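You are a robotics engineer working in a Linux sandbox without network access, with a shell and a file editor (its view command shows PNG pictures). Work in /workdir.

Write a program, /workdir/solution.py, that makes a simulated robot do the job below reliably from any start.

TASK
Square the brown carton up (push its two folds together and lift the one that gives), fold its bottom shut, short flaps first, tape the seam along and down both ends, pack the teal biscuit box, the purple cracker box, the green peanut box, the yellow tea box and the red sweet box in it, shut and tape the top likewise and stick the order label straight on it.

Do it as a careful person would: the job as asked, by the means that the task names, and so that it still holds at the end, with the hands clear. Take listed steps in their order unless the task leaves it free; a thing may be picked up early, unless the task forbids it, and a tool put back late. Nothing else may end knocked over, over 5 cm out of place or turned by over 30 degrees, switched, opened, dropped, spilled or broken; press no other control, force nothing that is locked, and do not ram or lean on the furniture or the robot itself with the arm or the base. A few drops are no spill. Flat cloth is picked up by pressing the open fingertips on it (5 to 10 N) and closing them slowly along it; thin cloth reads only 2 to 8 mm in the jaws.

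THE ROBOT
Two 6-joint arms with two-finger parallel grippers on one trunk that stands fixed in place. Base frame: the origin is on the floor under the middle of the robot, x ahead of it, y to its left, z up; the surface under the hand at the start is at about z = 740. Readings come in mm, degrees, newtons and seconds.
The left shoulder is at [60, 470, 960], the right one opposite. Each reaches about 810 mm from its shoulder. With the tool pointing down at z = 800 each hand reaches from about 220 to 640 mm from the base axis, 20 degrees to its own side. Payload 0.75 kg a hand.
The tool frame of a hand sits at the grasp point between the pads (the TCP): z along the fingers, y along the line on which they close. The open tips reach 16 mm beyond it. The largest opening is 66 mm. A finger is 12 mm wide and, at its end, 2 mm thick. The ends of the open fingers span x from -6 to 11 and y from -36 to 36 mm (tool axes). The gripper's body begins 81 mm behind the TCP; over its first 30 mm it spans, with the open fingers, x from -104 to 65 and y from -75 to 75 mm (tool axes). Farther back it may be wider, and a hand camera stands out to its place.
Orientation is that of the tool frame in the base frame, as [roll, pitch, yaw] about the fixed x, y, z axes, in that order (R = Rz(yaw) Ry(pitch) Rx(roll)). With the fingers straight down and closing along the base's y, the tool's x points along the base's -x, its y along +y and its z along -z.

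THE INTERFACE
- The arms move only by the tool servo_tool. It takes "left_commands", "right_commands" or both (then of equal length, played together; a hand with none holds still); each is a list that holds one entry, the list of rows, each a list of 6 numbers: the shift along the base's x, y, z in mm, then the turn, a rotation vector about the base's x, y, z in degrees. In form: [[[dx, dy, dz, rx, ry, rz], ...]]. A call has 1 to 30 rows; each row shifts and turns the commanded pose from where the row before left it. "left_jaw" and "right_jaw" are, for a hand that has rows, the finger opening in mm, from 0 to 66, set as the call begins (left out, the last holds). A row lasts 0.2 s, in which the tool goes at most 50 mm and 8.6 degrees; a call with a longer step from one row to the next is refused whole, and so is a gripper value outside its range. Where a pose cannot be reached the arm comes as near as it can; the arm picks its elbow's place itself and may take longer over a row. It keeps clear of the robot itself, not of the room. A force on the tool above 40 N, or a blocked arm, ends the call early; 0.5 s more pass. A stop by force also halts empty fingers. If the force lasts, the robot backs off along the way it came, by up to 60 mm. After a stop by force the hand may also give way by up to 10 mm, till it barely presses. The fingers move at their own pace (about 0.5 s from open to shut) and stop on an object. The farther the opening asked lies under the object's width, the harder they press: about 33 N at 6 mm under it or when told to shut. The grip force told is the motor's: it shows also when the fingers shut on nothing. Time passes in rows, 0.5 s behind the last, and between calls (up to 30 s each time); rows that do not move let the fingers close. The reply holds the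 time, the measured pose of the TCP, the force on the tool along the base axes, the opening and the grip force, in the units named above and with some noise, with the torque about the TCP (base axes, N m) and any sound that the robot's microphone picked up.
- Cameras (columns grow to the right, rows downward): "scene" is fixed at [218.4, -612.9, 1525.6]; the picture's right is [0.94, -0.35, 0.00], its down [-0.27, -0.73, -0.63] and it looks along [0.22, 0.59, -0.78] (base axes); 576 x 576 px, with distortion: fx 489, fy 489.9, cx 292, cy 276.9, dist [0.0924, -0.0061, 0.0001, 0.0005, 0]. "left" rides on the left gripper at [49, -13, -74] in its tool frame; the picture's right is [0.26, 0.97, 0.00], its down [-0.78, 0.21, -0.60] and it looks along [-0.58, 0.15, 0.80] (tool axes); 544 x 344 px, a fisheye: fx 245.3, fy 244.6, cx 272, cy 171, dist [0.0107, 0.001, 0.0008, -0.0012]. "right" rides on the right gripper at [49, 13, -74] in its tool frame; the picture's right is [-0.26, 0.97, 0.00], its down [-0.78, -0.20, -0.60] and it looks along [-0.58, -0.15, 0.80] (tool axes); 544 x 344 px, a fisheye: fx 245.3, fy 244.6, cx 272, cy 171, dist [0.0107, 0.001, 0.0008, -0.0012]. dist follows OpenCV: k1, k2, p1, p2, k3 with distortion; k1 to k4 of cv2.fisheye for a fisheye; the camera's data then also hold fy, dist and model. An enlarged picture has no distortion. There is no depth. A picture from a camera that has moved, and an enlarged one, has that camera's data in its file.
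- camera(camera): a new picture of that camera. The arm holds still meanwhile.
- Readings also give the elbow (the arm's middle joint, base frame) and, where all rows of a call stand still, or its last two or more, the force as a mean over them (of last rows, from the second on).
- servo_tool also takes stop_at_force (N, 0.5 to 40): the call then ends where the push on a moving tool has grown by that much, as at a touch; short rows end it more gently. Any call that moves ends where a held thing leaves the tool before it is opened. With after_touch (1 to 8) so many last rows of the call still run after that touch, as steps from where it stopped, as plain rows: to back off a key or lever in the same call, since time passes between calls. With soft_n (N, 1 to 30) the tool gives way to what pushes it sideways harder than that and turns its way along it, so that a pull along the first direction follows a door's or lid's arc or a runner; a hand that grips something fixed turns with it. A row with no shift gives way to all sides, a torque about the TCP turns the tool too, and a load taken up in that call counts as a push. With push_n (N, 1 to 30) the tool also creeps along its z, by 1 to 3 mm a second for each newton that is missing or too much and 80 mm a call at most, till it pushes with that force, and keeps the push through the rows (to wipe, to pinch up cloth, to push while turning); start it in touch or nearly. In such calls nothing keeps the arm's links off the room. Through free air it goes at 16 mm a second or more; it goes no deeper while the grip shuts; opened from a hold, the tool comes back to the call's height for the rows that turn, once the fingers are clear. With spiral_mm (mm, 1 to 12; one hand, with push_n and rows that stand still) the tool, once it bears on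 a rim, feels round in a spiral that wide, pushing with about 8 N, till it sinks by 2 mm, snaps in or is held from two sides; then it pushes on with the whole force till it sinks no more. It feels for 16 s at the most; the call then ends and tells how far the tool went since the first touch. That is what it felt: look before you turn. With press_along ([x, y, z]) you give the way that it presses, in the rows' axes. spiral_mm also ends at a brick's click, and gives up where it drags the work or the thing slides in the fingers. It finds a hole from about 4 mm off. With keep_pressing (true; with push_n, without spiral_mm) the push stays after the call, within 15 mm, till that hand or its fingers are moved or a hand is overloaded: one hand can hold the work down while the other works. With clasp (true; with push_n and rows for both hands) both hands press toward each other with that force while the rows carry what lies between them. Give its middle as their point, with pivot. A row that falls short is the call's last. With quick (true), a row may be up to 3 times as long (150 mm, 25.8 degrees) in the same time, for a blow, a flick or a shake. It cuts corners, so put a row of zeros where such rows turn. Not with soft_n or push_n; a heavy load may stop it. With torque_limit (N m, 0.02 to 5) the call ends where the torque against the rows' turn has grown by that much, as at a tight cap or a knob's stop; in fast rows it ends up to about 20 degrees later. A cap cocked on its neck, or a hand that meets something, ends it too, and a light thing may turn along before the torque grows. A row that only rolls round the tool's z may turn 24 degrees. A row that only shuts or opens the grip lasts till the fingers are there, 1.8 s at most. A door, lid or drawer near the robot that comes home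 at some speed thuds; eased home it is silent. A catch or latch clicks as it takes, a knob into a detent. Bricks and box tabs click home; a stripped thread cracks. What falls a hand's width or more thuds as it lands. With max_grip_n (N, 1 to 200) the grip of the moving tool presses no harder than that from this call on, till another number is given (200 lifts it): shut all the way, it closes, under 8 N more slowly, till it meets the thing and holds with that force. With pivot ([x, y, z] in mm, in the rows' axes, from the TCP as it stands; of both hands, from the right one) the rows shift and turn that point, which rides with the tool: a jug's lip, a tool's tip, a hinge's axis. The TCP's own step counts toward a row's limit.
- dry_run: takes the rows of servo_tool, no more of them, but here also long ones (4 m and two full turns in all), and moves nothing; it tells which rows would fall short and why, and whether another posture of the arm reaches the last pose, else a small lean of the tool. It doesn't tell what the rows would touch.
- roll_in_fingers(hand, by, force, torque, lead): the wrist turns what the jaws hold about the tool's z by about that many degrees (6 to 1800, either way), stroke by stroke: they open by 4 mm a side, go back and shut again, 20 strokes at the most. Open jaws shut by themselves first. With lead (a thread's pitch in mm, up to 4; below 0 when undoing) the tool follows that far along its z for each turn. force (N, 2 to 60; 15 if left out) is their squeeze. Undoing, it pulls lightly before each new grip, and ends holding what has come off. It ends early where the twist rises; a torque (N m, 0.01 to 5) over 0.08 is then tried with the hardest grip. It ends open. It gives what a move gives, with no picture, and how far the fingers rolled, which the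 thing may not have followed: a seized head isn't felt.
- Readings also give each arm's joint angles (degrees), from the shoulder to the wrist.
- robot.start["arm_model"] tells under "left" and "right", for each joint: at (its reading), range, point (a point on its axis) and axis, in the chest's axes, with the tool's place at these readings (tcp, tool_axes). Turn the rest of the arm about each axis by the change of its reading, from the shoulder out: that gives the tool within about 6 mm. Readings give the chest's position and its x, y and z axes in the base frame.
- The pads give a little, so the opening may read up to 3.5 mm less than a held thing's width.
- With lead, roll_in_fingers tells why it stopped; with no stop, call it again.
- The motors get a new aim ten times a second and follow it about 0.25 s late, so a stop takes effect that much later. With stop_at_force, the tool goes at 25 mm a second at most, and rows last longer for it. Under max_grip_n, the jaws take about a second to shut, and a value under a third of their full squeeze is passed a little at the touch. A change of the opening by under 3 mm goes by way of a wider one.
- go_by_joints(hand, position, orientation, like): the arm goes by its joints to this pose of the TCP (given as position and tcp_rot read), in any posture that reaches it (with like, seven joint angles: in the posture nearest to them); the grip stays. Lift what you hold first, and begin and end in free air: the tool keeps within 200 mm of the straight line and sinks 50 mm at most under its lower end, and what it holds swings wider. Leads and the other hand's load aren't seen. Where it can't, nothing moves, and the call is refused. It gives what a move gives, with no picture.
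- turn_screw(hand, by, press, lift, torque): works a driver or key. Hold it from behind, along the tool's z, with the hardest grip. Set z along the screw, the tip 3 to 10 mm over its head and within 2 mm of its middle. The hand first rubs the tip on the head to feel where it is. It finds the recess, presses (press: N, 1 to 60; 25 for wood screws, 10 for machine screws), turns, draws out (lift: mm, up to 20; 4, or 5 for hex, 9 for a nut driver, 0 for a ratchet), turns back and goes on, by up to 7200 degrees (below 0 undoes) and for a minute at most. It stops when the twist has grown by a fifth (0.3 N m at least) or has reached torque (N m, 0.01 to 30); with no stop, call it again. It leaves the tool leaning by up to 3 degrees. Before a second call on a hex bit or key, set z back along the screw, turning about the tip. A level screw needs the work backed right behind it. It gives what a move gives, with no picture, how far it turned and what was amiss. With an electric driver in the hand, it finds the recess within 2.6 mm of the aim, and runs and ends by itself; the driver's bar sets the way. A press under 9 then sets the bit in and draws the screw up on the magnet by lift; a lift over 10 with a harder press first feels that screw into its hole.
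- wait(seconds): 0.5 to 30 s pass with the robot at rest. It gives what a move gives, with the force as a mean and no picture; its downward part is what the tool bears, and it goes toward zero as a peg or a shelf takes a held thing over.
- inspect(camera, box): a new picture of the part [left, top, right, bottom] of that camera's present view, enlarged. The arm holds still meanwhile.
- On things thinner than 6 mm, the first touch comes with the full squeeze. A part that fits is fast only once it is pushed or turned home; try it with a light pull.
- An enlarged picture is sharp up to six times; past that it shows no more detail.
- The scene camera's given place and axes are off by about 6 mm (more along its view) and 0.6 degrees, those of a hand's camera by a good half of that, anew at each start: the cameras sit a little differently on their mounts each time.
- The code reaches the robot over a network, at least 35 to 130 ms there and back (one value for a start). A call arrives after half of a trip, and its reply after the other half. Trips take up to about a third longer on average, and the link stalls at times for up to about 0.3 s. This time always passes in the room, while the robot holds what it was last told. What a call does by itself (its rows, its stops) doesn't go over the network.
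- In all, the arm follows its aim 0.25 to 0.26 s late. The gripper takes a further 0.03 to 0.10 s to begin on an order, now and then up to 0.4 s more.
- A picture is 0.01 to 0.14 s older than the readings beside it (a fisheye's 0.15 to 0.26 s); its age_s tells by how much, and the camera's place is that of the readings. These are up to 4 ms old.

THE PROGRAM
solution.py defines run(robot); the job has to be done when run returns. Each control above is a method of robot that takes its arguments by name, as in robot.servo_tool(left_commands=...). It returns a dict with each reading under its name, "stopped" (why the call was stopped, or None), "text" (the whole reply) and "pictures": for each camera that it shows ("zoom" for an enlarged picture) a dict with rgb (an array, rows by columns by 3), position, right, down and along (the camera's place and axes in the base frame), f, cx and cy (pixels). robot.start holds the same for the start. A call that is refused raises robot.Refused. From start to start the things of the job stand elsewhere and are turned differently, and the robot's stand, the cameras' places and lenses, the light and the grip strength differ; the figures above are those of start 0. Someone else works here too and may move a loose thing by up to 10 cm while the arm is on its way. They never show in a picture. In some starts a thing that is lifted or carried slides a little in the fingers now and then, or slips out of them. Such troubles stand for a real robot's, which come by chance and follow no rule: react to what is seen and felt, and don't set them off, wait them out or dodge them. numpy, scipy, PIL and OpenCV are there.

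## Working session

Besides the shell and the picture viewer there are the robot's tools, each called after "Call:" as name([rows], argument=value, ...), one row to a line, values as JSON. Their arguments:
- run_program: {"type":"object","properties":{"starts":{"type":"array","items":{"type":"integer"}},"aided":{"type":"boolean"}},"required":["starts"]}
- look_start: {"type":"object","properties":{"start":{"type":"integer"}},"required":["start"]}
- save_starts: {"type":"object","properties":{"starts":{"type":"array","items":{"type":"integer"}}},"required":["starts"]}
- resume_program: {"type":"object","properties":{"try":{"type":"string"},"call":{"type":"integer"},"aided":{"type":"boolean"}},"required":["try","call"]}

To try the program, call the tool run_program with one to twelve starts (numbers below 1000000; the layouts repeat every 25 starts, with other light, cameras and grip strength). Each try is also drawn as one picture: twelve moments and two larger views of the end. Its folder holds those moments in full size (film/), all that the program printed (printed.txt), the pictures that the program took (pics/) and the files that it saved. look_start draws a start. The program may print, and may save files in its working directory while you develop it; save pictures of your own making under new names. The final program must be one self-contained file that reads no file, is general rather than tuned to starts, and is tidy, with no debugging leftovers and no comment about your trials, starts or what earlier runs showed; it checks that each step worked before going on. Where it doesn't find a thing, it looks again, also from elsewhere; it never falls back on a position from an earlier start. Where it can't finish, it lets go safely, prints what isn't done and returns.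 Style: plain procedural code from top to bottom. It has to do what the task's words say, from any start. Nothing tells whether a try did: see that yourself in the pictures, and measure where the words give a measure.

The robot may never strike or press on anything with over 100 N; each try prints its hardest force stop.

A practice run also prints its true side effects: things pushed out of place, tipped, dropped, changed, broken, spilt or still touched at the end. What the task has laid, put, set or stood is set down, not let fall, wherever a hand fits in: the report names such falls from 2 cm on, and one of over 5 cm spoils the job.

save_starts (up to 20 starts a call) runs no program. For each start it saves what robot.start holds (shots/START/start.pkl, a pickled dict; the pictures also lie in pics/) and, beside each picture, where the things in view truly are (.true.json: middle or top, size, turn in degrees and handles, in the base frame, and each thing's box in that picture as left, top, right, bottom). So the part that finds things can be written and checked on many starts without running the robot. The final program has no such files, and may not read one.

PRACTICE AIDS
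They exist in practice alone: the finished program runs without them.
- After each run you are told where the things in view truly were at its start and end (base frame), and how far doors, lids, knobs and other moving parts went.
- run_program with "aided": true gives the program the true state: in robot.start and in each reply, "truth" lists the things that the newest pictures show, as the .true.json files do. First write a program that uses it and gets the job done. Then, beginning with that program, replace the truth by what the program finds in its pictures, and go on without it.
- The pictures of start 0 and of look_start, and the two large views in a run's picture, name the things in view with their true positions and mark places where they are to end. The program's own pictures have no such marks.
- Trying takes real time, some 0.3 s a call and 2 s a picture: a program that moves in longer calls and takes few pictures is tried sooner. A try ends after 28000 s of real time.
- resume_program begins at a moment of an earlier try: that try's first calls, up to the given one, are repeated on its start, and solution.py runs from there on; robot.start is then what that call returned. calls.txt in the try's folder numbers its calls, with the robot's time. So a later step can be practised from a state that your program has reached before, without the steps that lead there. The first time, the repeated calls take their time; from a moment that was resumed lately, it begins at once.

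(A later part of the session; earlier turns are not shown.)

```bash
cd /workdir; cat src/30_things.py src/33_match.py src/35_find.py
```

```text
# ---------------------------------------------------------------- the things
# A standing carton's frame lies on the table under its middle: u (x) along it to the left, v (y) towards the robot.

HALF_LONG, HALF_WIDE, HEIGHT, CARD, FLAP = 113.5, 78.5, 115, 3.5, 76
LEGS = 74  # how much higher it stands while it is bottom up, on its open top flaps
RIGHT_END, LEFT_END, NEAR, FAR = range(4)
SPRUNG_BACK = 52  # the angle at which a long flap rests once it has been folded
SIDES = ((180, 111.75, 109, 144), (0, 111.75, 109, 144), (90, 76.75, 113, 214), (-90, 76.75, 113, 214))  # way out, reach, hinge height, width
BOXES = {"teal": vec(115, 50, 36), "green": vec(90, 45, 34), "yellow": vec(80, 52, 42),
         "purple": vec(110, 48, 40), "red": vec(70, 40, 26)}  # in the best order for packing
LABEL, LABEL_HEIGHT = vec(114, 76), 815
ROLL, ROLLER, ROLLER_RADIUS, GUN_HEIGHT = vec(35.5, 8.5, 0), vec(141.5, -50.5, 0), 12, 769
GUN = [block(pose(ROLL - UP * 2, rz(a)), (106, 42, 54)) for a in (0, 45, 90, 135)] + [
    between((-154, -28, -15), (-33, -7, 15)), between((129, -62, -29), (153, -24, 29)), between((60, -55, -29), (135, -20, 25))]
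FEEDER = [between((-36, -58, -75), (88, 58, 0)), between((-57, -38, -2), (0, 38, 0))]  # in the label's frame, which overhangs at -x


def on_table(x, y, turn, height=0):
    return pose((x, y, TABLE + height), rz(turn))


def turn_of(T):
    return heading(T[:3, 0])


def lying(T, angle):
    """A lying carton's frame is on the table under its lowest wall, with x towards its top end and y towards the left fold.

    Its angle is that of the short walls: 2 when flat, 90 when square.
    """
    return SimpleNamespace(pose=T, angle=angle, legs=None)


def standing(T, legs, flaps=(0, 0, 0, 0)):
    return SimpleNamespace(pose=T, legs=legs, flaps=list(flaps))


def changed(thing, **fields):
    return SimpleNamespace(**{**vars(thing), **fields})


def with_flaps(carton, angles):
    return changed(carton, flaps=[angles.get(side, angle) for side, angle in enumerate(carton.flaps)])


def flap_frame(carton, side, angle):
    """On the middle of a flap's hinge: x out of its outer face, z towards its free edge."""
    way_out, reach, height, _ = SIDES[side]
    return carton.pose @ pose(UP * (carton.legs + height), rz(way_out)) @ pose((reach, 0, 0), ry(-angle))


def tube_blocks(tube):
    rise = vec(0, -cos(tube.angle), sin(tube.angle)) * 150
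    corners, blocks = [vec(0, 110, CARD), vec(0, -110, CARD), vec(0, -110, CARD) + rise, vec(0, 110, CARD) + rise], []
    for a, b in zip(corners, corners[1:] + corners[:1]):
        wall = tube.pose @ pose((a + b) / 2, frame((1, 0, 0), a - b))
        for along, length, slit in ((0, HEIGHT - 8, 0), (-92.5, 78, 6), (92.5, 78, 6)):
            blocks.append(block(wall @ pose((CARD / 2, 0, along)), (CARD, norm(b - a) - slit, length)))
    return blocks


def carton_blocks(carton):
    """The carton's sheets of card, each with x outwards."""
    if carton.legs is None:
        return tube_blocks(carton)
    blocks = [block(carton.pose @ pose(UP * (carton.legs + CARD), ry(90)), (2 * CARD, 2 * HALF_WIDE, 2 * HALF_LONG))]
    for side, angle in enumerate(carton.flaps):
        height, width = carton.legs + SIDES[side][2], SIDES[side][3]
        blocks.append(block(flap_frame(carton, side, 0) @ pose(-UP * height / 2), (CARD, width + 13, height)))
        blocks.append(block(flap_frame(carton, side, angle) @ pose(UP * FLAP / 2), (CARD, width, FLAP)))
    return blocks


def note_carton(carton):
    S.carton, S.place["carton"], S.room["carton"] = carton, carton.pose, carton_blocks(carton)


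def note_place(name, T):
    S.place[name] = T
    S.room[name] = [block(T, S.sizes[name])] if name in BOXES else placed(T, GUN if name == "gun" else FEEDER)


def note_neighbours():
    """The things of another job stand to the right of the gun: a low tray in front, taller parts behind it."""
    y = S.place["gun"][1, 3]
    S.room["neighbours"] = [between((200, -1200, 700), (900, y - 90, 792)), between((480, -1200, 700), (900, y - 108, 862))]


# ---------------------------------------------------------------- matching a model of a thing to pictures

WOOD = vec(170, 138, 99)
HUES = {"teal": (183, 24, 0.10), "green": (120, 50, 0.07), "yellow": (48, 12, 0.20), "purple": (334, 25, 0.08),
        "red": (5, 15, 0.18), "tape": (29, 12, 0.48), "card": (31, 12, 0.16)}  # hue, its tolerance, least saturation
BUDGET, BEAM = 250000, 6


def balance_colours(views, middle):
    """Each camera's gains are to give the table the colour of its wood."""
    table = np.array(list(itertools.product(range(280, 640, 15), middle + np.arange(-300, 301, 15), [TABLE])))
    colours = {view.camera: [] for view in views}
    for view in views:
        pixels = project(view, table)
        colours[view.camera].extend(sample(view.rgb, pixels)[sample(view.free, pixels, cv2.INTER_NEAREST) > 0])
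    S.gains = {camera: WOOD / np.median(seen, 0) for camera, seen in colours.items()}


def picture_map(view, kind, shrink):
    """For the picture, shrunk by this factor: its edges' structure tensor, or how much each pixel has of a colour."""
    def ramp(values, low, high):
        return np.clip((values - low) / (high - low), 0, 1)

    def shrunk(image):
        return cv2.GaussianBlur(cv2.resize(image, None, fx=1 / shrink, fy=1 / shrink, interpolation=cv2.INTER_AREA), (0, 0), 0.8)

    if (kind, shrink) in view.maps:
        return view.maps[kind, shrink]
    rgb = np.float32(view.rgb * S.gains[view.camera])
    if kind == "edges":
        logs = np.log(shrunk(rgb) + 25)
        logs = 2.5 * logs - 1.5 * logs.mean(2, keepdims=True)
        gx, gy = (cv2.Sobel(logs, cv2.CV_32F, *axis, scale=1 / 8) for axis in ((1, 0), (0, 1)))
        image = np.dstack([(gx * gx).mean(2), (gx * gy).mean(2), (gy * gy).mean(2)])
        if shrink > 1:
            image = 0.4 * image + 0.5 * shrink * shrunk(picture_map(view, kind, 1))
    else:
        hue, saturation, value = cv2.split(cv2.cvtColor(cv2.GaussianBlur(rgb, (0, 0), 0.8), cv2.COLOR_RGB2HSV))
        saturation *= value / (value + 25)
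        if kind in HUES:
            middle, tolerance, least = HUES[kind]
            image = shrunk(ramp(np.abs(wrap(hue - middle)), tolerance, 0.6 * tolerance) * ramp(saturation, least, least + 0.08))
        else:
            image = shrunk(ramp(saturation, 0.28, 0.18) * (ramp(value, 120, 170) if kind == "white" else ramp(value, 135, 95)))
    view.maps[kind, shrink] = image
    return image


def line(a, b, step=7):
    """Marks on an edge: pairs of points a millimetre apart."""
    count = math.ceil(norm(b - a) / step)
    points = a + (b - a) * ((np.arange(count) + 0.5) / count)[:, None]
    return np.stack([points, points + unit(b - a)], 1)


def outline(blocks, step=7):
    corners = np.array(list(itertools.product((-1, 1), repeat=3)))
    return np.vstack([line(*apply(b.pose, np.array([p, q]) * b.half), step) for b in blocks
                      for p, q in itertools.combinations(corners, 2) if (p != q).sum() == 1 and norm((p - q) * b.half) > 9])


def rectangle(T, half, step):
    corners = apply(T, [(x * half[0], y * half[1], 0) for x, y in ((1, 1), (-1, 1), (-1, -1), (1, -1), (1, 1))])
    return np.vstack([line(a, b, step) for a, b in itertools.pairwise(corners)])


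def ring(middle, radius, count=36):
    return np.array([[middle + rz(a + da)[:, 0] * radius for da in (0, 57 / radius)] for a in np.arange(count) * 360 / count])


def model_of(blocks, edges, *patches):
    """What a thing looks like. A patch is a colour, what a point is worth with that colour and without it, and the points."""
    parts = [("edges", (0.75, -0.25), edges)] + [(kind, worth, points[:, None]) for kind, worth, points in patches]
    return SimpleNamespace(blocks=blocks, parts=parts)


def depth_map(view, blocks):
    """How far a quarter-size picture sees before the fingers, an arm or one of the blocks gets in the way."""
    if "depth" not in view.maps:
        free = view.free[2::4, 2::4]
        directions = local_rays(view, np.dstack(np.meshgrid(*(np.arange(n) * 4 + 1.5 for n in free.shape[::-1]))))
        view.maps["depth"] = directions, free * first_hit(np.zeros(3), directions, placed(inverse(view.pose), view.arms))
    directions, depth = view.maps["depth"]
    return np.float32(np.minimum(depth, first_hit(np.zeros(3), directions, placed(inverse(view.pose), blocks))))


def sights_of(views, name):
    """The views, each with how far it sees among the things other than this one."""
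    others = [b for thing, blocks in S.room.items() if thing not in (name, "table", "bench", "poster", "neighbours") for b in blocks]
    others += [b for arm in ARMS if S.load[arm].name != name for b in placed(where(arm), S.load[arm].blocks)]
    return [SimpleNamespace(view=view, depth=depth_map(view, others) + 5) for view in views]


def evidence(sight, model, poses, blur, every=1, first=0):
    """For each part of the model, in each of the poses: how well each of its marks shows, and whether it is in sight."""
    view, found = sight.view, []
    eyes = np.einsum("ni,nij->nj", view.pose[:3, 3] - poses[:, :3, 3], poses[:, :3, :3])[:, None]
    shrink = 2 ** int(np.clip(round(math.log2(blur * view.focal[0] / np.median(norm(eyes)) / 2)), 0, 3))
    for kind, _, marks in model.parts:
        marks = marks[97 * first % min(every, len(marks))::every]
        pixels = project(view, marks.reshape(-1, 3) @ poses[:, :3, :3].transpose(0, 2, 1) + poses[:, None, :3, 3])
        pixels, distance = pixels.reshape(len(poses), *marks.shape[:2], 2), norm(marks[:, 0] - eyes)
        at = pixels[:, :, 0] + 0.5
        clear = (sample(sight.depth, at / 4 - 0.5, cv2.INTER_NEAREST) > distance) & ~hidden(eyes, marks[:, 0], model.blocks, 2)
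        shows = sample(picture_map(view, kind, shrink), at / shrink - 0.5)
        if kind == "edges":
            (c, s), (xx, xy, yy) = np.moveaxis(pixels[:, :, 1] - pixels[:, :, 0], -1, 0), np.moveaxis(shows, -1, 0)
            along = np.abs(xx * c * c + 2 * xy * c * s + yy * s * s) / (c * c + s * s + 1e-9)
            across = np.maximum(np.sqrt(np.abs(xx + yy - along)) - 2 * np.sqrt(along), 0)
            shows = across / (across + 0.025)
        found.append((shows, clear))
    return found


def scores(sights, model, poses, blur):
    """The more poses there are, the fewer of the marks are used."""
    every = math.ceil(len(sights) * min(len(poses) * sum(len(marks) for *_, marks in model.parts) / BUDGET, 25))
    return every * sum(((without + (worth - without) * shows) * clear).sum(1) for k, sight in enumerate(sights)
                       for (_, (worth, without), _), (shows, clear) in zip(model.parts, evidence(sight, model, poses, blur, every, k)))


def appraise(sights, model, T):
    """For each part of the model in this pose: how well it shows on average, and how many times over it is in sight."""
    parts = zip(*(evidence(sight, model, T[None], 2) for sight in sights))
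    return [vec(np.sum(shows * clear) / max(np.sum(clear), 1), np.sum(clear) / clear.shape[-1])
            for shows, clear in (map(np.array, zip(*part)) for part in parts)]


def fit(sights, model, guess, span, step=14, plane=None):
    """The model's best pose within span (x, y, turn) of the guess. It moves in the plane, by default the guess's own x and y."""
    plane = guess if plane is None else plane

    def poses(moves):
        T, c, s = np.tile(np.eye(4), (len(moves), 1, 1)), np.cos(np.radians(moves[:, 2])), np.sin(np.radians(moves[:, 2]))
        T[:, :2, 3], T[:, 0, 0], T[:, 0, 1], T[:, 1, 0], T[:, 1, 1] = moves[:, :2], c, -s, s, c
        return plane @ T @ inverse(plane) @ guess

    def merits(moves, blur):
        return scores(sights, model, poses(moves), blur) - np.minimum(norm(moves[:, :2]) / 10, 8)

    steps = step * vec(1, 1, 57 / norm(model.parts[0][2][:, 0, :2]).max())
    moves = np.array(list(itertools.product(*(np.arange(-n, n + 1) for n in np.round(span / steps))))) * steps
    while len(moves) > 600:
        moves = moves[np.argsort(-merits(moves, step))[:len(moves) // 4]]
    for level in itertools.count():
        merit = merits(moves, steps[0])
        best = moves[np.argsort(-merit)[:max(2, 3 * BEAM >> level)]]
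        if steps[0] < 1:
            return SimpleNamespace(pose=poses(best)[0], score=merit.max(), parts=appraise(sights, model, poses(best)[0]))
        steps /= 2
        nearby = np.array(list(itertools.product((-1, 0, 1), repeat=3)))
        moves = np.unique(np.round(best[:, None] / steps + nearby).reshape(-1, 3), axis=0) * steps


# ---------------------------------------------------------------- finding the things

NEARBY, ANYWHERE, TABLE_MIDDLE = (112, 112), (240, 600), vec(500, -130)
RIVAL_HANDICAP, TAPE_CONTRAST = 5, 0.16


def grid(xs, ys, z=0.0):
    return np.array(list(itertools.product(xs, ys, [z])), float)


def box_model(name, size):
    body = [block(np.eye(4), size)]
    skin = np.vstack([surface([block(np.eye(4), size - 8 * (np.arange(3) != k))], 11) for k in range(3)])
    skin = skin[(np.abs(skin) > size / 2 - 1).any(1) & (skin[:, 2] > 1 - size[2] / 2)]
    return model_of(body, outline(body, 5), (name, (0.75, -0.25), skin), ("card", (-0.4, 0.05), skin))


def label_model(on_feeder=True):
    paper = [block(np.eye(4), (*LABEL, 0.2))]
    white = ("white", (0.4, -0.3), grid(np.linspace(-52, 52, 9), np.linspace(-34, 34, 6), 0.1))
    dark = ("dark", (0.5, -0.5), np.vstack([grid(np.linspace(-15, 75, 9), (-47, 47)), grid((66, 76), np.linspace(-36, 36, 6))]))
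    return model_of(paper, outline(paper, 6), *[white, dark][:1 + on_feeder])


def gun_model():
    top, handle = ROLL + UP * 23, GUN[4]
    edges = np.vstack([ring(top, 54, 48), ring(top, 38, 48), outline([handle], 8)])
    red = np.vstack([ring(top, 31, 16)[:, 0], ring(top, 20, 8)[:, 0], grid(np.linspace(-145, -42, 12), (-22, -13), 15)])
    return model_of([handle, *(block(b.pose, (100, 41, 48)) for b in GUN[:4])], edges, ("red", (1, -0.5), red))


def card_model(blocks):
    """Sheets of card, each with x outwards."""
    faces = [b.pose @ pose((b.half[0], 0, 0)) for b in blocks]
    edges = np.vstack([rectangle(T @ pose(R=ry(90)), b.half[[2, 1]], 9) for T, b in zip(faces, blocks)])
    return model_of(blocks, edges, ("card", (0.03, -0.3), surface(blocks, 45)))


def best_of(fits):
    return max(fits, key=lambda found: found.score)


def spot_box(name, sights, guess, span):
    """The box may lie flat or, less likely, on its long side."""
    fits = []
    for size, favour in ((BOXES[name], 1), (BOXES[name][[0, 2, 1]], 0.9)):
        found = fit(sights, box_model(name, size), on_table(*guess[:2, 3], turn_of(guess), size[2] / 2), (*span, 90))
        fits.append(changed(found, size=size, score=found.score * favour))
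    best = best_of(fits)
    if seen := best.score > 12 and best.parts[1][0] > 0.3:
        S.sizes[name] = best.size
        note_place(name, best.pose)
    return seen


def spot_carton(sights, guess, span):
    """The carton is in the state that was noted or in one of its rivals. Folded long flaps may have sprung back."""
    def fitted(carton, span=None, handicap=0):
        model = card_model(carton_blocks(changed(carton, pose=np.eye(4))))
        found = fit(sights, model, fit(sights, model, carton.pose, (*span, 30)).pose if span else carton.pose, (10, 10, 2), 5)
        return changed(found, carton=changed(carton, pose=found.pose), score=found.score - handicap)

    best, shift = fitted(changed(S.carton, pose=guess), span), (guess - S.carton.pose)[:3, 3]
    folded = S.carton.legs is not None and S.carton.flaps[FAR] > 0
    for rival in S.rivals + [with_flaps(S.carton, {NEAR: angle, FAR: angle}) for angle in (SPRUNG_BACK, 90) if folded]:
        if rival.legs is not None and rival.legs == best.carton.legs:
            best = best_of([best, fitted(changed(rival, pose=best.pose), None, RIVAL_HANDICAP)])
        else:
            best = best_of([best, fitted(changed(rival, pose=shifted(rival.pose, shift)), span, RIVAL_HANDICAP)])
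    for change in (8, 4, 2) if S.rivals and best.carton.legs is None else ():
        best = best_of([best] + [fitted(changed(best.carton, angle=a)) for a in best.carton.angle + vec(-change, change) if a >= 7])
    if seen := best.score > 10 and best.parts[0][0] > 0.22 and best.parts[1][0] > 0.7:
        note_carton(best.carton)
        S.rivals = []
    return seen


def spot(name, views, span=NEARBY):
    """Notes where the views show the thing, if they do so within this span of its last place. Tells whether they do."""
    sights, guess = sights_of(views, name), S.place[name]
    if span == ANYWHERE:
        guess = pose((*TABLE_MIDDLE, guess[2, 3]), guess[:3, :3])
    if name == "carton":
        return spot_carton(sights, guess, span)
    if name in BOXES:
        return spot_box(name, sights, guess, span)
    found = fit(sights, gun_model() if name == "gun" else label_model(), guess, (*span, 40))
    if seen := found.score > 12 and found.parts[0][0] > 0.42 and found.parts[1][0] > 0.3:
        note_place(name, found.pose)
    return seen


def middle_of(name):
    return np.mean([b.pose[:3, 3] for b in carton_blocks(S.carton)], 0) if name == "carton" else S.place[name][:3, 3]


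def views_near(name):
    return views_of(middle_of(name), {"carton": 560, "gun": 480}.get(name, 330))


def find(name):
    """Finds the thing near its last place or else, with a hand's camera, anywhere on the table."""
    places = [middle_of(name)] + [vec(480, S.middle + y, TABLE) for y in (0, 220, -220)]
    if not (spot(name, views_near(name)) or any(spot(name, peer(at, UP) + [look("scene")], ANYWHERE) for at in places)):
        raise Trouble(f"{title(name)} was not found")
    S.mislaid.discard(name)


def title(name):
    return f"the {name} box" if name in BOXES else f"the {name}"


def look_again(name, limit=14):
    """Someone may have moved the thing while the hand was on its way. Returns the small correction that its pose needs."""
    expected = S.place[name]
    if not spot(name, views_near(name)):
        S.mislaid.add(name)
    elif norm(difference(expected, S.place[name]) / (limit, limit, 4, 1, 1, limit / 2)) < 1:
        return S.place[name] @ inverse(expected)
    raise Trouble(f"{title(name)} is not where it was")


def close_in(arm, name, options, jaw, what=None, least=3):
    """Like approach, with the options corrected by a new look at the thing from there."""
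    first = approach(arm, options, jaw, what or title(name), [name], least)
    correction = look_again(name, 36)
    options = [changed(o, way=list(correction @ o.way), cost=o.cost + 6 * (o.way is not first.way)) for o in options]
    return approach(arm, options, jaw, what or title(name), [name], least - 4)


def surface_heights(points):
    """The true heights of those of the calibration's points that lie on the table or on top of a thing; 0 for the others."""
    heights = np.where((points[:, 0] < 680) & (points[:, 1] > S.place["gun"][1, 3] - 50), TABLE, 0)
    for b in [S.room[name][0] for name in (*BOXES, "label")] + [S.room["label"][1], *S.room["carton"]]:
        inside = (np.abs(apply(inverse(b.pose), points)[:, :2]) < b.half[:2]).all(1)
        heights[inside] = np.maximum(heights[inside], b.pose[2, 3] + b.half[2])
    return heights * (np.abs(points[:, 2] - heights) < 9)


def find_everything():
    """Calibrates the arms and the cameras on pictures of the table, and finds the things in these pictures."""
    S.place = {name: on_table(*TABLE_MIDDLE, 0, height - TABLE) for name, height in (("label", LABEL_HEIGHT), ("gun", GUN_HEIGHT))}
    S.place.update({name: on_table(*TABLE_MIDDLE, 0) for name in BOXES})
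    eye = vec(*S.robot.start["pictures"]["scene"]["position"])
    choose_parking(eye, TABLE_MIDDLE[1])
    both(*S.parking.values())
    S.scene = look("scene")
    balance_colours([S.scene], TABLE_MIDDLE[1])
    S.middle = S.place["label"][1, 3] + 145 if spot("label", [S.scene], ANYWHERE) else TABLE_MIDDLE[1]
    choose_parking(eye, S.middle)
    views = survey(S.middle)
    bundle = calibrate(views)
    balance_colours(views, S.middle)
    missing = [name for name in S.place if not spot(name, views, ANYWHERE)]
    S.carton = lying(on_table(420, S.middle, 0), 2)
    S.place["carton"] = S.carton.pose
    if not spot("carton", [S.scene]):
        missing.append("carton")
    if not missing:
        adjust(views, bundle, surface_heights(bundle.points))
    for name in S.place:
        if name in missing or not spot(name, views, (28, 28)):
            find(name)
    note_neighbours()
    S.leftmost = max(S.place[name][1, 3] for name in BOXES) + 10


def colour_area(view, kind, T, half):
    """How many square millimetres of a level rectangle show this colour."""
    points = apply(T, grid(*(np.arange(-h, h, 4) for h in half)))
    pixels = project(view, points)
    return 16 * (sample(picture_map(view, kind, 1), pixels) * sample(view.free, pixels, cv2.INTER_NEAREST)).sum()


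def tape_shows(view, face, start, end):
    """How strongly a band of the tape's width stands out on a face (x along the seam, z outwards); None if it is not in sight."""
    across = np.arange(-60, 61, 3)
    points = apply(face, grid(np.linspace(start, end, 6), across))
    pixels, eye = project(view, points), view.pose[:3, 3]
    depth = sample(sights_of([view], "carton")[0].depth, pixels / 4 - 0.375, cv2.INTER_NEAREST)
    if unit(eye - face[:3, 3]) @ face[:3, 2] < 0.2 or (depth < norm(points - eye)).mean() > 0.1:
        return None
    logs = np.median(np.log(sample(view.rgb, pixels) + 20.0).reshape(6, -1, 3), 0)
    logs = 2.5 * logs - 1.5 * logs.mean(1, keepdims=True)

    def step_at(v):
        return logs[(across > v + 3) & (across < v + 16)].mean(0) - logs[(across < v - 3) & (across > v - 16)].mean(0)

    return max(np.sqrt(max(0, -step_at(v - 24) @ step_at(v + 24))) for v in range(-15, 16, 3))
```

```bash
cd /workdir; cat src/40_square.py src/60_flaps.py src/75_flip.py
```

```text
# ---------------------------------------------------------------- squaring the carton up
# The flat carton gives only if the fingertips' edges bear on the folds right between the two layers of card;
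# pressed higher or lower, it lifts as a whole.

TIP_CORNERS = np.array([(x, y, 16) for x in (-3, 8) for y in (-2, 2)], float)
FINGER_SIDE = vec(-5.4, 0, 9.8)
OPENING = ((2, 12), (7, 17), (14, 20), (24, 18), (32, 11), (40, 7), (50, 5), (60, 4), (70, 4), (82, 3))  # angle, squeeze
LANDING_GAP, OVERFOLDING = 7, (88, 100, 112, 124, 135)


def shoved(angle, give):
    """How far the carton has gone to the right by this angle. At first the right hand shoves it up to the left one."""
    return give * np.interp(angle, (40, 82), (0, 1)) - LANDING_GAP


def opening_angles(tube):
    return [tube.angle] + [angle for angle, _ in OPENING if angle > tube.angle + 3]


@functools.cache
def leaning_away(angle, towards, least, roll):
    """The left hand's steepest orientation in which its body clears the wall at this angle."""
    for tilt in range(least, 50, 3):
        R = aim(towards, tilt, roll)
        body = apply(tip(vec(0, 0, 0), R), surface(hand_blocks("left")))
        if (body[body[:, 2] < 160 * sin(angle)] @ vec(0, sin(angle), cos(angle))).min(initial=0) > -4:
            break
    return R


def left_fold_way(tube, give, along, towards, tilt, roll):
    """The closed fingertips stand against the left fold and lean away from the wall as it rises."""
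    def at(angle, gap=0.0):
        R = leaning_away(min(round(angle, -1) + 10, 85), towards, tilt, roll)
        corners, height = TIP_CORNERS @ R.T, np.interp(angle, (40, 50, 82), (0, 4, 10) if give else (0, 0, 0))
        fold = 110 + CARD * sin(angle) - height * cos(angle) - shoved(angle, give)
        return tube.pose @ pose(vec(along, fold + gap, height) - (0, corners[:, 1].min(), corners[:, 2].min()), R)

    landing = at(tube.angle)
    return [shifted(landing, UP * 70), landing, *map(at, opening_angles(tube)), shifted(at(82, 30), UP * 70)]


def right_fold_way(tube, give, along, towards, first_tilt, last_tilt):
    """The side of the closed fingers takes the right fold up, leans over it, and presses it on past square and back."""
    def at(angle, gap=0.0):
        tilt = np.interp(angle, (24, 45, 62, 82, 112, 135), (first_tilt, 2, -16, -25, -27, last_tilt))
        R = ry(-np.interp(angle, (100, 135), (0, 20))) @ aim(np.interp(angle, (24, 100), (towards, 85)), tilt)
        height = 2 * CARD + 150 * sin(angle) - np.interp(tube.angle, (4, 10), (0, 5))
        return tube.pose @ tip(vec(along, -110 - 150 * cos(angle) - shoved(angle, give) - gap, height), R, FINGER_SIDE)

    landing = at(tube.angle, 2 * LANDING_GAP + 1)
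    past = map(at, opening_angles(tube) + [*OVERFOLDING, 120, 100, 85])
    return [shifted(landing, UP * 70), landing, *past, shifted(at(85, 40), UP * 50)]


def right_fold_options(tube):
    options = []
    for give, along, towards, first, last in itertools.product((0, 50, 100, 150), (-10, -36, 25), (85, 72), (23, 17), (-27, -12)):
        cost = give / 12 + abs(along + 15) / 10 + (85 - towards) / 8 + (23 - first) / 4 + (last + 27) / 3
        options.append(option(right_fold_way(tube, give, along, towards, first, last), cost, give=give, along=along))
    return options


def left_fold_options(tube, give, middle):
    options = []
    for along, towards, roll in itertools.product((42, 20, -2, -24, -44), (-100, -86, -72, -60), (0, 180)):
        cost = abs(along - middle - 15) / 10 + ((towards + 86) / 11) ** 2 + roll / 120
        options.append(option(left_fold_way(tube, give, along, towards, 22 if roll else 25, roll), cost))
    return options


def squaring_score(tube):
    right = choose("right", right_fold_options(tube), 0, ["carton", "table", "left"], least=2)
    left = right and choose("left", left_fold_options(tube, right.give, right.along), 0, ["carton", "table", "right"], least=2)
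    return min(left.score, right.score) if left else -math.inf


def dragging_options(arm, tube, place):
    """A hand's fingertips press on the flat carton, near the fold on its side, and take it along."""
    options, spots = [], (88, 50, 10) if arm == "left" else (-200, -160, -120)
    for (k, across), along, swing, tilt in itertools.product(enumerate(spots), (0, -36, 36), (0, -25, 25), (16, 30, 44)):
        point = apply(tube.pose, (along, across, 9))
        press = tip(point, aim(heading(point - SHOULDER[arm]) + swing, tilt))
        end = place @ inverse(tube.pose) @ press
        options.append(option([shifted(press, UP * 45), press, end, shifted(end, UP * 45)], 5 * k + (abs(along) + abs(swing) + tilt) / 15))
    return options


def can_drag(tube, place):
    return all(choose(arm, dragging_options(arm, tube, place), 0, ["carton", *ARMS]) for arm in ARMS)


def squaring_place(tube):
    """The flat carton where it lies or, if the hands hardly get at its folds there, at a better place nearby, if any."""
    best, best_score, places = tube, squaring_score(tube), []
    turns = [turn for turn in range(-24, 25, 8) if abs(turn) < 10 or abs(turn_of(tube.pose) + turn) < 10]
    for x, y, turn in itertools.product((20, 0, -35, -70), (0, -15, 15, -30, 30, -45, 55), turns) if best_score < 6 else ():
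        step = vec(x, y, 0, 0, 0, turn)
        swept = [placed(stepped(tube.pose, step * t), [between((-132, -260, 0), (132, 110, 12))])[0] for t in (0.5, 1)]
        moved = changed(tube, pose=stepped(tube.pose, step))
        if free_round("carton", swept) > 9 and apply(moved.pose, (0, -75, 0))[0] > 335:
            places.append((3 + norm(step[:3]) / 20 + abs(turn) / 8, moved))
    for cost, moved in sorted(places, key=lambda entry: entry[0]):
        if best_score < 12 - cost and (score := min(squaring_score(moved), 14) - cost) > best_score and can_drag(tube, moved.pose):
            best, best_score = moved, score
    return best if best_score > -math.inf else None


def clear_left_fold():
    """Carries the box that lies nearest to the left fold elsewhere."""
    name = min(BOXES, key=lambda name: norm(S.place[name][:3, 3] - apply(S.carton.pose, (0, 130, 0))))
    S.room["kept free"] = placed(S.carton.pose, [between((-132, -260, -8), (132, 160, 0))])
    try:
        if not carry_nearer(name, ARMS):
            raise Trouble("the hands cannot get at the carton's folds")
    finally:
        del S.room["kept free"]


def drag_tube(place):
    """The soft arms trail behind, so they are led on till the fingertips have gone all the way."""
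    ways = [approach(arm, dragging_options(arm, S.carton, place), 0, "the flat carton", ["carton"]).way for arm in ARMS]
    _, starts, ends, aways = look_again("carton") @ np.array(ways).swapaxes(0, 1)

    def hands_at(poses, leads=(0, 0), force=7):
        both(*(pressing(shifted(T, lead), -UP * force) for T, lead in zip(poses, leads)), speed=9, turn=3, hold=1)
        return np.array([(T - where(arm))[:3, 3] * (1, 1, 0) for arm, T in zip(ARMS, poses)])

    both(*(shifted(T, UP * 12) for T in starts), speed=20)
    settle(*ARMS)
    at_rest, leads = hands_at(starts), np.zeros((2, 3))
    mark("pressed")
    for _ in range(4):
        lags = hands_at(ends, leads) - at_rest
        mark("dragged")
        if norm(lags).max() < 3:
            break
        leads = np.clip(leads + lags, -25, 25)
    hands_at(ends, -lags)
    both(*([shifted(T, -lag - UP * 45), shifted(T, -lag)] for T, lag in zip(aways, lags)), speed=15)
    note_carton(changed(S.carton, pose=place))


def touch_down(targets):
    """Lowers the fingertips till something holds them up. Tells for each hand how far above its target that is."""
    above = dict.fromkeys(targets, 2.5)
    for k in range(5):
        before = above
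        both(*(pressing(shifted(targets[arm], UP * (before[arm] - 2.5)), -UP * 3) if arm in targets else None for arm in ARMS), speed=6, hold=1)
        above = {arm: where(arm)[2, 3] - targets[arm][2, 3] for arm in targets}
        if k and all(before[arm] - above[arm] < 1 for arm in targets):
            break
    return above


def most_force(arm, direction):
    """The force that the soft arm can bring up without its command running too far ahead."""
    rest, pushing = (servo_pose(arm, S.q[arm], direction * newtons, 0, 0) for newtons in (0, 10))
    return 10 * 47 / norm((pushing - rest)[:3, 3])


def finger_distance():
    return norm(apply(where("left"), FINGERTIP) - apply(where("right"), FINGER_SIDE))


def square_up():
    """Squeezes the two folds and lifts the right one. The card springs back, so it is folded past square and held."""
    best = approach("right", right_fold_options(S.carton), 0, "the right fold", ["carton", "table"], least=-3)
    left = approach("left", left_fold_options(S.carton, best.give, best.along), 0, "the left fold", ["carton", "table"], least=-3).way
    correction = look_again("carton")
    left, right = correction @ left, correction @ best.way
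    tube, S.rivals = S.carton, [changed(S.carton, angle=angle) for angle in (2, 25, 50, 70, 88)]
    across, angles, flat = tube.pose[:3, 1], opening_angles(tube), tube.angle < 5
    both(shifted(left[1], UP * 18), shifted(right[1], UP * 18), speed=20)
    settle(*ARMS)
    lowest = shifted(right[1], UP * (TABLE - apply(right[1], TIP_CORNERS)[:, 2].min()))
    above = touch_down({"left": left[1], **({"right": lowest} if flat else {})})
    mark(f"landed {above}")
    if max(above.values()) > 6:
        raise Trouble("a fingertip did not come down beside the fold")
    left = [shifted(T, UP * above["left"]) for T in left]
    right = [shifted(T, UP * (above["right"] + S.fold_height) * flat) for T in right] if flat else right
    both(pressing(left[1], -UP * 5), [shifted(right[1], UP), shifted(right[1], across * 3)], speed=5)
    settle("right", within=0.7)
    run_way("right", pressing(right[2], across * 5), speed=5, hold=2)
    mark("shoved")
    left, right = ([shifted(T, (where(arm) - way[2])[:3, 3] * (1, 1, 0)) for T in way] for arm, way in zip(ARMS, (left, right)))
    line = unit((apply(left[2], FINGERTIP) - apply(right[2], FINGER_SIDE)) * (1, 1, 0))
    squeezes = np.minimum(np.interp(angles, *zip(*OPENING)), most_force("right", line))
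    for k, (angle, f) in enumerate(zip(angles, squeezes)):
        down = 3 + 0.4 * f if angle < 45 or not best.give else 0
        both(pressing(left[2 + k], -line * min(0.7 * f + 1, most_force("left", line)) - UP * down),
             pressing(right[2 + k], line * f - UP * (2 if angle < 5 else max(0, angle - 24) * f / 40)), speed=7, turn=4, hold=k == 0)
        mark(f"opening {angle} {f:.0f} {finger_distance():.1f}")
        if k == 0:
            closed = finger_distance()
        if flat and angle <= 24 and finger_distance() < 355:
            S.fold_height -= 1.4
            raise Trouble("a fingertip slid over the fold")
        if flat and angle == 24 and finger_distance() > closed - 4:
            S.fold_height += 1
            both(pressing(left[2], -line * 4 - UP * 5), pressing(right[2], line * 5), speed=12)
            raise Trouble("the carton lifted without opening")
    square, *past, back1, back2, back3, away = right[2 + len(angles):]
    run_way("right", pressing(square, across * 3 - UP * 14), speed=8, hold=1)
    mark("pressed")
    run_way("left", left[-1], speed=20)
    S.room["carton"] = placed(tube.pose, [between((-132, -114 - best.give, 0), (132, 120 - best.give, 157))])
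    park("left")
    for T in past:
        run_way("right", pressing(T, across - UP * 10), speed=10, turn=3)
        mark("past")
    call("wait", seconds=8)
    run_way("right", [back1, back2, back3, away], speed=12)
    mark("squared")
    note_carton(lying(tube.pose @ pose((0, LANDING_GAP - best.give, 0)), 88))


# ---------------------------------------------------------------- standing it bottom up

HALF_TUBE = HEIGHT / 2 + LEGS
TUBE = 2 * vec(HALF_TUBE, HALF_LONG, HALF_WIDE)


def flap_grasp(oblique, pitch):
    """The fingers above and below the upper bottom flap, relative to the tube's middle."""
    return about((-108, 0, 76.75), ry(pitch)) @ pose((-108, -15, 76.75), frame((cos(oblique), sin(oblique), 0), (0, 0, -1)))


def standing_options(tube, place):
    """Lifted, the tube comes into line with the fingers. It may land leaning, to rock upright between the loosened fingers."""
    def held_at(angle, share, above, pull):
        K = stepped(tube.pose, difference(tube.pose, place @ pose(R=rz(-90))) * share) @ pose((-HALF_WIDE * share, 0, above))
        K = K @ pose(R=ry(angle)) @ pose((-HALF_TUBE * share, 0, HALF_WIDE))
        return shifted(K, (-pull * sin(180 * share), 0, HALF_TUBE * (1 - share) * sin(angle)))

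    options = []
    for oblique, pitch, pull, lean in itertools.product((0, 20, 35), (15, 25), (0, 40), (0, 9, 18)):
        grasp, inline = tube.pose @ pose(UP * HALF_WIDE) @ flap_grasp(oblique, pitch), flap_grasp(oblique, -3)
        swing = [held_at((90 - lean) * t, t, above, pull) @ flap_grasp(oblique, np.interp(t, (0, 0.45), (pitch, -3)))
                 for t, above in ((0, 22), (0.22, 24), (0.45, 24), (0.67, 24), (0.84, 24), (1, 18), (1, 0))]
        upright = pose((held_at(90, 1, 0, 0) @ inline)[:3, 3], swing[-1][:3, :3])
        room = free_round("carton", [block(T @ inverse(inline), TUBE) for T in swing[2:]])
        if room > 3:
            cost = abs(oblique - 20) / 8 + (pitch - 15) / 3 + pull / 20 + lean / 4 + max(0, 20 - room)
            options.append(option([grasp @ pose((0, 0, -60)), grasp, *swing, upright, upright @ pose((0, 0, -62))], cost, to_tool=inverse(inline)))
    return options


def stand_up(place):
    best = close_in("right", "carton", standing_options(S.carton, place), 50, "the bottom flap")
    _, grasp, *swing, down, upright, away = best.way
    S.rivals = [S.carton, changed(S.carton, angle=50), standing(place, LEGS)]
    settle("right", within=3)
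    run_way("right", grasp, speed=18)
    run_way("right", grasp, 0, hold=3)
    mark("pinched")
    S.load["right"] = load_of("carton", [block(best.to_tool, TUBE)], 1.5, best.to_tool[:3, 3])
    run_way("right", swing, speed=13, turn=5)
    settle("right", within=3)
    mark("swung")
    run_way("right", down, speed=6, hold=1)
    mark("down")
    S.load["right"] = EMPTY
    run_way("right", [down, down, upright], 26, speed=7)
    run_way("right", upright, 54, hold=1)
    mark("upright")
    run_way("right", away, speed=15)
    note_carton(S.rivals.pop())


# ---------------------------------------------------------------- folding the flaps
# A finger presses a flap's edge straight down while it follows the edge's arc, so the light carton does not slide.

def edge_of(carton, side, angle, along, reach=FLAP):
    return apply(flap_frame(carton, side, angle), (CARD / 2, along, reach))


def short_flap_way(carton, side, tilt, across):
    """One of the open fingers leans over the flap's edge and pushes it shut; then the two go down astride its hinge."""
    sign, way = (1 if side == LEFT_END else -1), []
    for angle in (0, 6, 12, 22, 35, 50, 65, 80, 95):
        R = carton.pose[:3, :3] @ ry(-sign * np.interp(angle, (50, 95), (30, 0))) @ aim(-90, tilt)
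        back = 18 if angle <= 50 else 0
        face = vec(2.5, -sign * (35 + 0.42 * back), 16 - back)
        way.append(tip(edge_of(carton, side, angle, sign * across, FLAP if back else 57), R, face))
    for u, below in ((90, 12), (92, 35), (101, 35)):
        way.append(carton.pose @ tip(vec(sign * u, across, carton.legs + SIDES[side][2] - below), aim(-90, tilt)))
    return [shifted(way[0], UP * 45), shifted(way[0], UP * 10), *way]


def short_flap_options(carton, side):
    return [option(short_flap_way(carton, side, tilt, across), abs(tilt - 24) / 4) for tilt, across in ((18, -20), (24, -30), (30, -40))]


def fold_short_flap(side):
    """The card springs back, so the flap is squeezed far past shut and held there for a while."""
    *way, astride, low, squeeze = close_in("right", "carton", short_flap_options(S.carton, side), 66, "a short flap").way
    S.rivals = [with_flaps(S.carton, {side: angle}) for angle in (0, 45, 90)]
    run_way("right", way[1], speed=15)
    settle("right")
    run_way("right", [pressing(T, -UP * force) for T, force in zip(way[2:], (3, 7, 7, 7, 7, 6, 5, 4, 4))]
            + [pressing(astride, -UP * 5)], speed=8, turn=4)
    mark("astride")
    run_way("right", pressing(low, -UP * 5), 50, speed=8)
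    mark("low")
    run_regardless("right", squeeze, 22, speed=4, hold=3, max_grip_n=15)
    mark("squeezed")
    call("wait", seconds=10)
    run_way("right", [low, astride], 50, speed=8, max_grip_n=200)
    run_way("right", [shifted(astride, UP * 50), shifted(astride, UP * 130)], 66, speed=20)
    note_carton(S.rivals.pop())
    mark("left")


def long_flap_way(carton, side, steepest, skew):
    """The undersides of the spread fingers lie across the flap's edge."""
    way = []
    for angle in (0, 5, 10, 20, 30, 40, 50, 60, 70, *((80, 86) if side == NEAR else (76,))):
        tilt = min(steepest, 134 - angle) if side == NEAR else 60
        edge = edge_of(carton, side, angle, 10 if side == NEAR else -10) - carton.pose[:3, 1] * CARD / 2 * (1 if side == NEAR else -1)
        way.append(tip(edge, carton.pose[:3, :3] @ aim(-90, tilt) @ rotation(unit((1, 0, 0.27)) * skew), vec(13.4, 0, -4)))
    return [shifted(way[0], UP * 40), shifted(way[0], UP * 10), *way]


def long_flap_options(carton, side):
    return [option(long_flap_way(carton, side, tilt, skew), (84 - tilt) / 4 + abs(skew) / 5)
            for tilt in ((84, 73, 62) if side == NEAR else (84,)) for skew in (0, -12, 12, -22, 22)]


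def fold_long_flap(side):
    way = close_in("right", "carton", long_flap_options(S.carton, side), 36, "a long flap").way
    S.rivals = [S.carton, with_flaps(S.carton, {side: SPRUNG_BACK})]
    run_way("right", way[1], speed=15)
    settle("right")
    run_way("right", [pressing(way[2], -UP * 3)] + [pressing(T, -UP * 8.5) for T in way[3:]], speed=8, turn=4)
    mark("long")
    if side == NEAR:
        call("wait", seconds=4)
        run_way("right", shifted(way[-2], UP * 110 + S.carton.pose[:3, 1] * 20))
    note_carton(with_flaps(S.carton, {NEAR: SPRUNG_BACK} if side == NEAR else {NEAR: 73, FAR: 80}))


def on_top(carton, u, v, above, towards, tilt):
    return carton.pose @ tip(vec(u, v, carton.legs + HEIGHT + above), aim(towards, tilt))


def holding_options(carton):
    """The left hand's spread fingertips on both long flaps, at the left end."""
    return [option([on_top(carton, 84, 0, above, 180, tilt) for above in (70, 32, 4, 0)], abs(tilt - 48) / 3) for tilt in (40, 48, 56)]


def hold_flaps():
    way = close_in("left", "carton", holding_options(S.carton), 62, "the long flaps").way
    run_way("left", way[1])
    settle("left")
    run_way("left", [way[2], pressing(way[3], -UP * 18)], speed=10)
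    run_way("right", [goal("right"), shifted(goal("right"), UP * 40 - S.carton.pose[:3, 0] * 20)], speed=15)
    note_carton(changed(S.carton, flaps=[90] * 4))
    mark("held")


# ---------------------------------------------------------------- turning the carton over

CLASP_HEIGHT, CLASP_LIFT, CLASP_FORCE = 112, 165, 8


def turning_over(start, end, sense):
    """The poses of the carton's frame, raised to the height at which it is clasped: up, round and down."""
    stages = [(0, CLASP_HEIGHT), *((t, CLASP_LIFT) for t in np.linspace(0, 1, 13)), (1, CLASP_LIFT - 15),
              (1, LEGS + HEIGHT - CLASP_HEIGHT)]
    poses = [stepped(start, difference(start, end) * t) @ pose(UP * height, rx(sense * 180 * t)) for t, height in stages]
    for C in poses[1:-2]:
        C[0, 3] += max(0, 350 - apply(C, (HALF_LONG, 0, 0))[0])
    return poses


def clasp_way(poses, side, turns):
    """A hand's way on the carton's left (1) or right (-1) end, from clear of the wall to clear of it again."""
    way = [C @ tip(vec(side * HALF_LONG, 0, 0), R) for C, R in zip(poses, turns)]
    return [shifted(way[0], poses[0][:3, 0] * 18 * side + UP * 8), *way, shifted(way[-1], poses[-1][:3, 0] * 15 * side + UP * 10)]


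def driver_options(start, end):
    """The left hand turns the carton with its spread fingertips, on which it rocks to keep off the table."""
    options = []
    for sense, roll, first, last in itertools.product((1, -1), (0, 180), (15, 30, 42), (20, 32, 45)):
        pitches = [first] + [0] * 13 + [-0.7 * last, -last]
        way = clasp_way(turning_over(start, end, sense), 1, [aim(180, 90 - pitch, roll) for pitch in pitches])
        options.append(option(way, (first + last) / 20))
    return options


def pivot_options(poses, wall=math.inf):
    """The carton turns on the right hand's closed fingertips. The hand keeps off a wall that rises this far above them."""
    options = []
    for oblique, tilt, roll in itertools.product((-55, -45, -35, -20), (36, 50, 60, 70), (-60, 0, 60, 120, 180)):
        R = aim(oblique, tilt, roll)
        body = apply(tip(vec(0, 0, 0), R), surface(hand_blocks("right")))
        if R[0, 2] > 0.42 and body[body[:, 2] < wall + 15, 0].max(initial=-math.inf) < -18:
            options.append(option(clasp_way(poses, -1, itertools.repeat(R)), 25 * (1 - R[0, 2])))
    return options


def clasp(poses, drivers, pivots):
    """Both hands press on the carton's ends while they take it through the poses."""
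    ways = [approach("left", drivers, 60, "the carton's left end", ["carton"], least=0).way,
            approach("right", pivots, 0, "the carton's right end", ["carton"], least=0).way]
    correction = look_again("carton")
    left_way, right_way = (list(correction @ way) for way in ways)
    left, right = ([pressing(T, sign * CLASP_FORCE * C[:3, 0]) for T, C in zip(way[1:], poses)]
                   for way, sign in ((left_way, -1), (right_way, 1)))
    settle(*ARMS)
    both([left_way[1], left[0]], [right_way[1], right[0]], speed=6, hold=2)
    mark("clasped")
    both(left[1:], right[1:], speed=11, turn=5, hold=2)
    mark("moved")
    both(left_way[-2:], right_way[-2:], speed=8)


def turning_options(carton, place):
    poses = turning_over(carton.pose, place, 0)
    return poses, driver_options(carton.pose, place), pivot_options(poses)


def turn_over(place):
    before = S.carton
    try:
        clasp(*turning_options(before, place))
    finally:
        S.rivals = [before, standing(place, 0)]
    note_carton(S.rivals.pop())


def sliding_options(carton, place):
    """The left hand's spread fingertips and the right hand's closed ones shove the carton along the table."""
    poses = [stepped(carton.pose, difference(carton.pose, place) * t) @ pose(UP * (70 + carton.legs / 2)) for t in np.linspace(0, 1, 6)]
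    drivers = [option(clasp_way(poses, 1, itertools.repeat(aim(180, tilt))), abs(tilt - 50) / 5) for tilt in (35, 42, 50, 60)]
    return poses, drivers, pivot_options(poses, surface(carton_blocks(carton))[:, 2].max() - poses[0][2, 3])


def slide_carton(place):
    park(*ARMS)
    clasp(*sliding_options(S.carton, place))
    note_carton(changed(S.carton, pose=place))
    park(*ARMS)
    find("carton")
```

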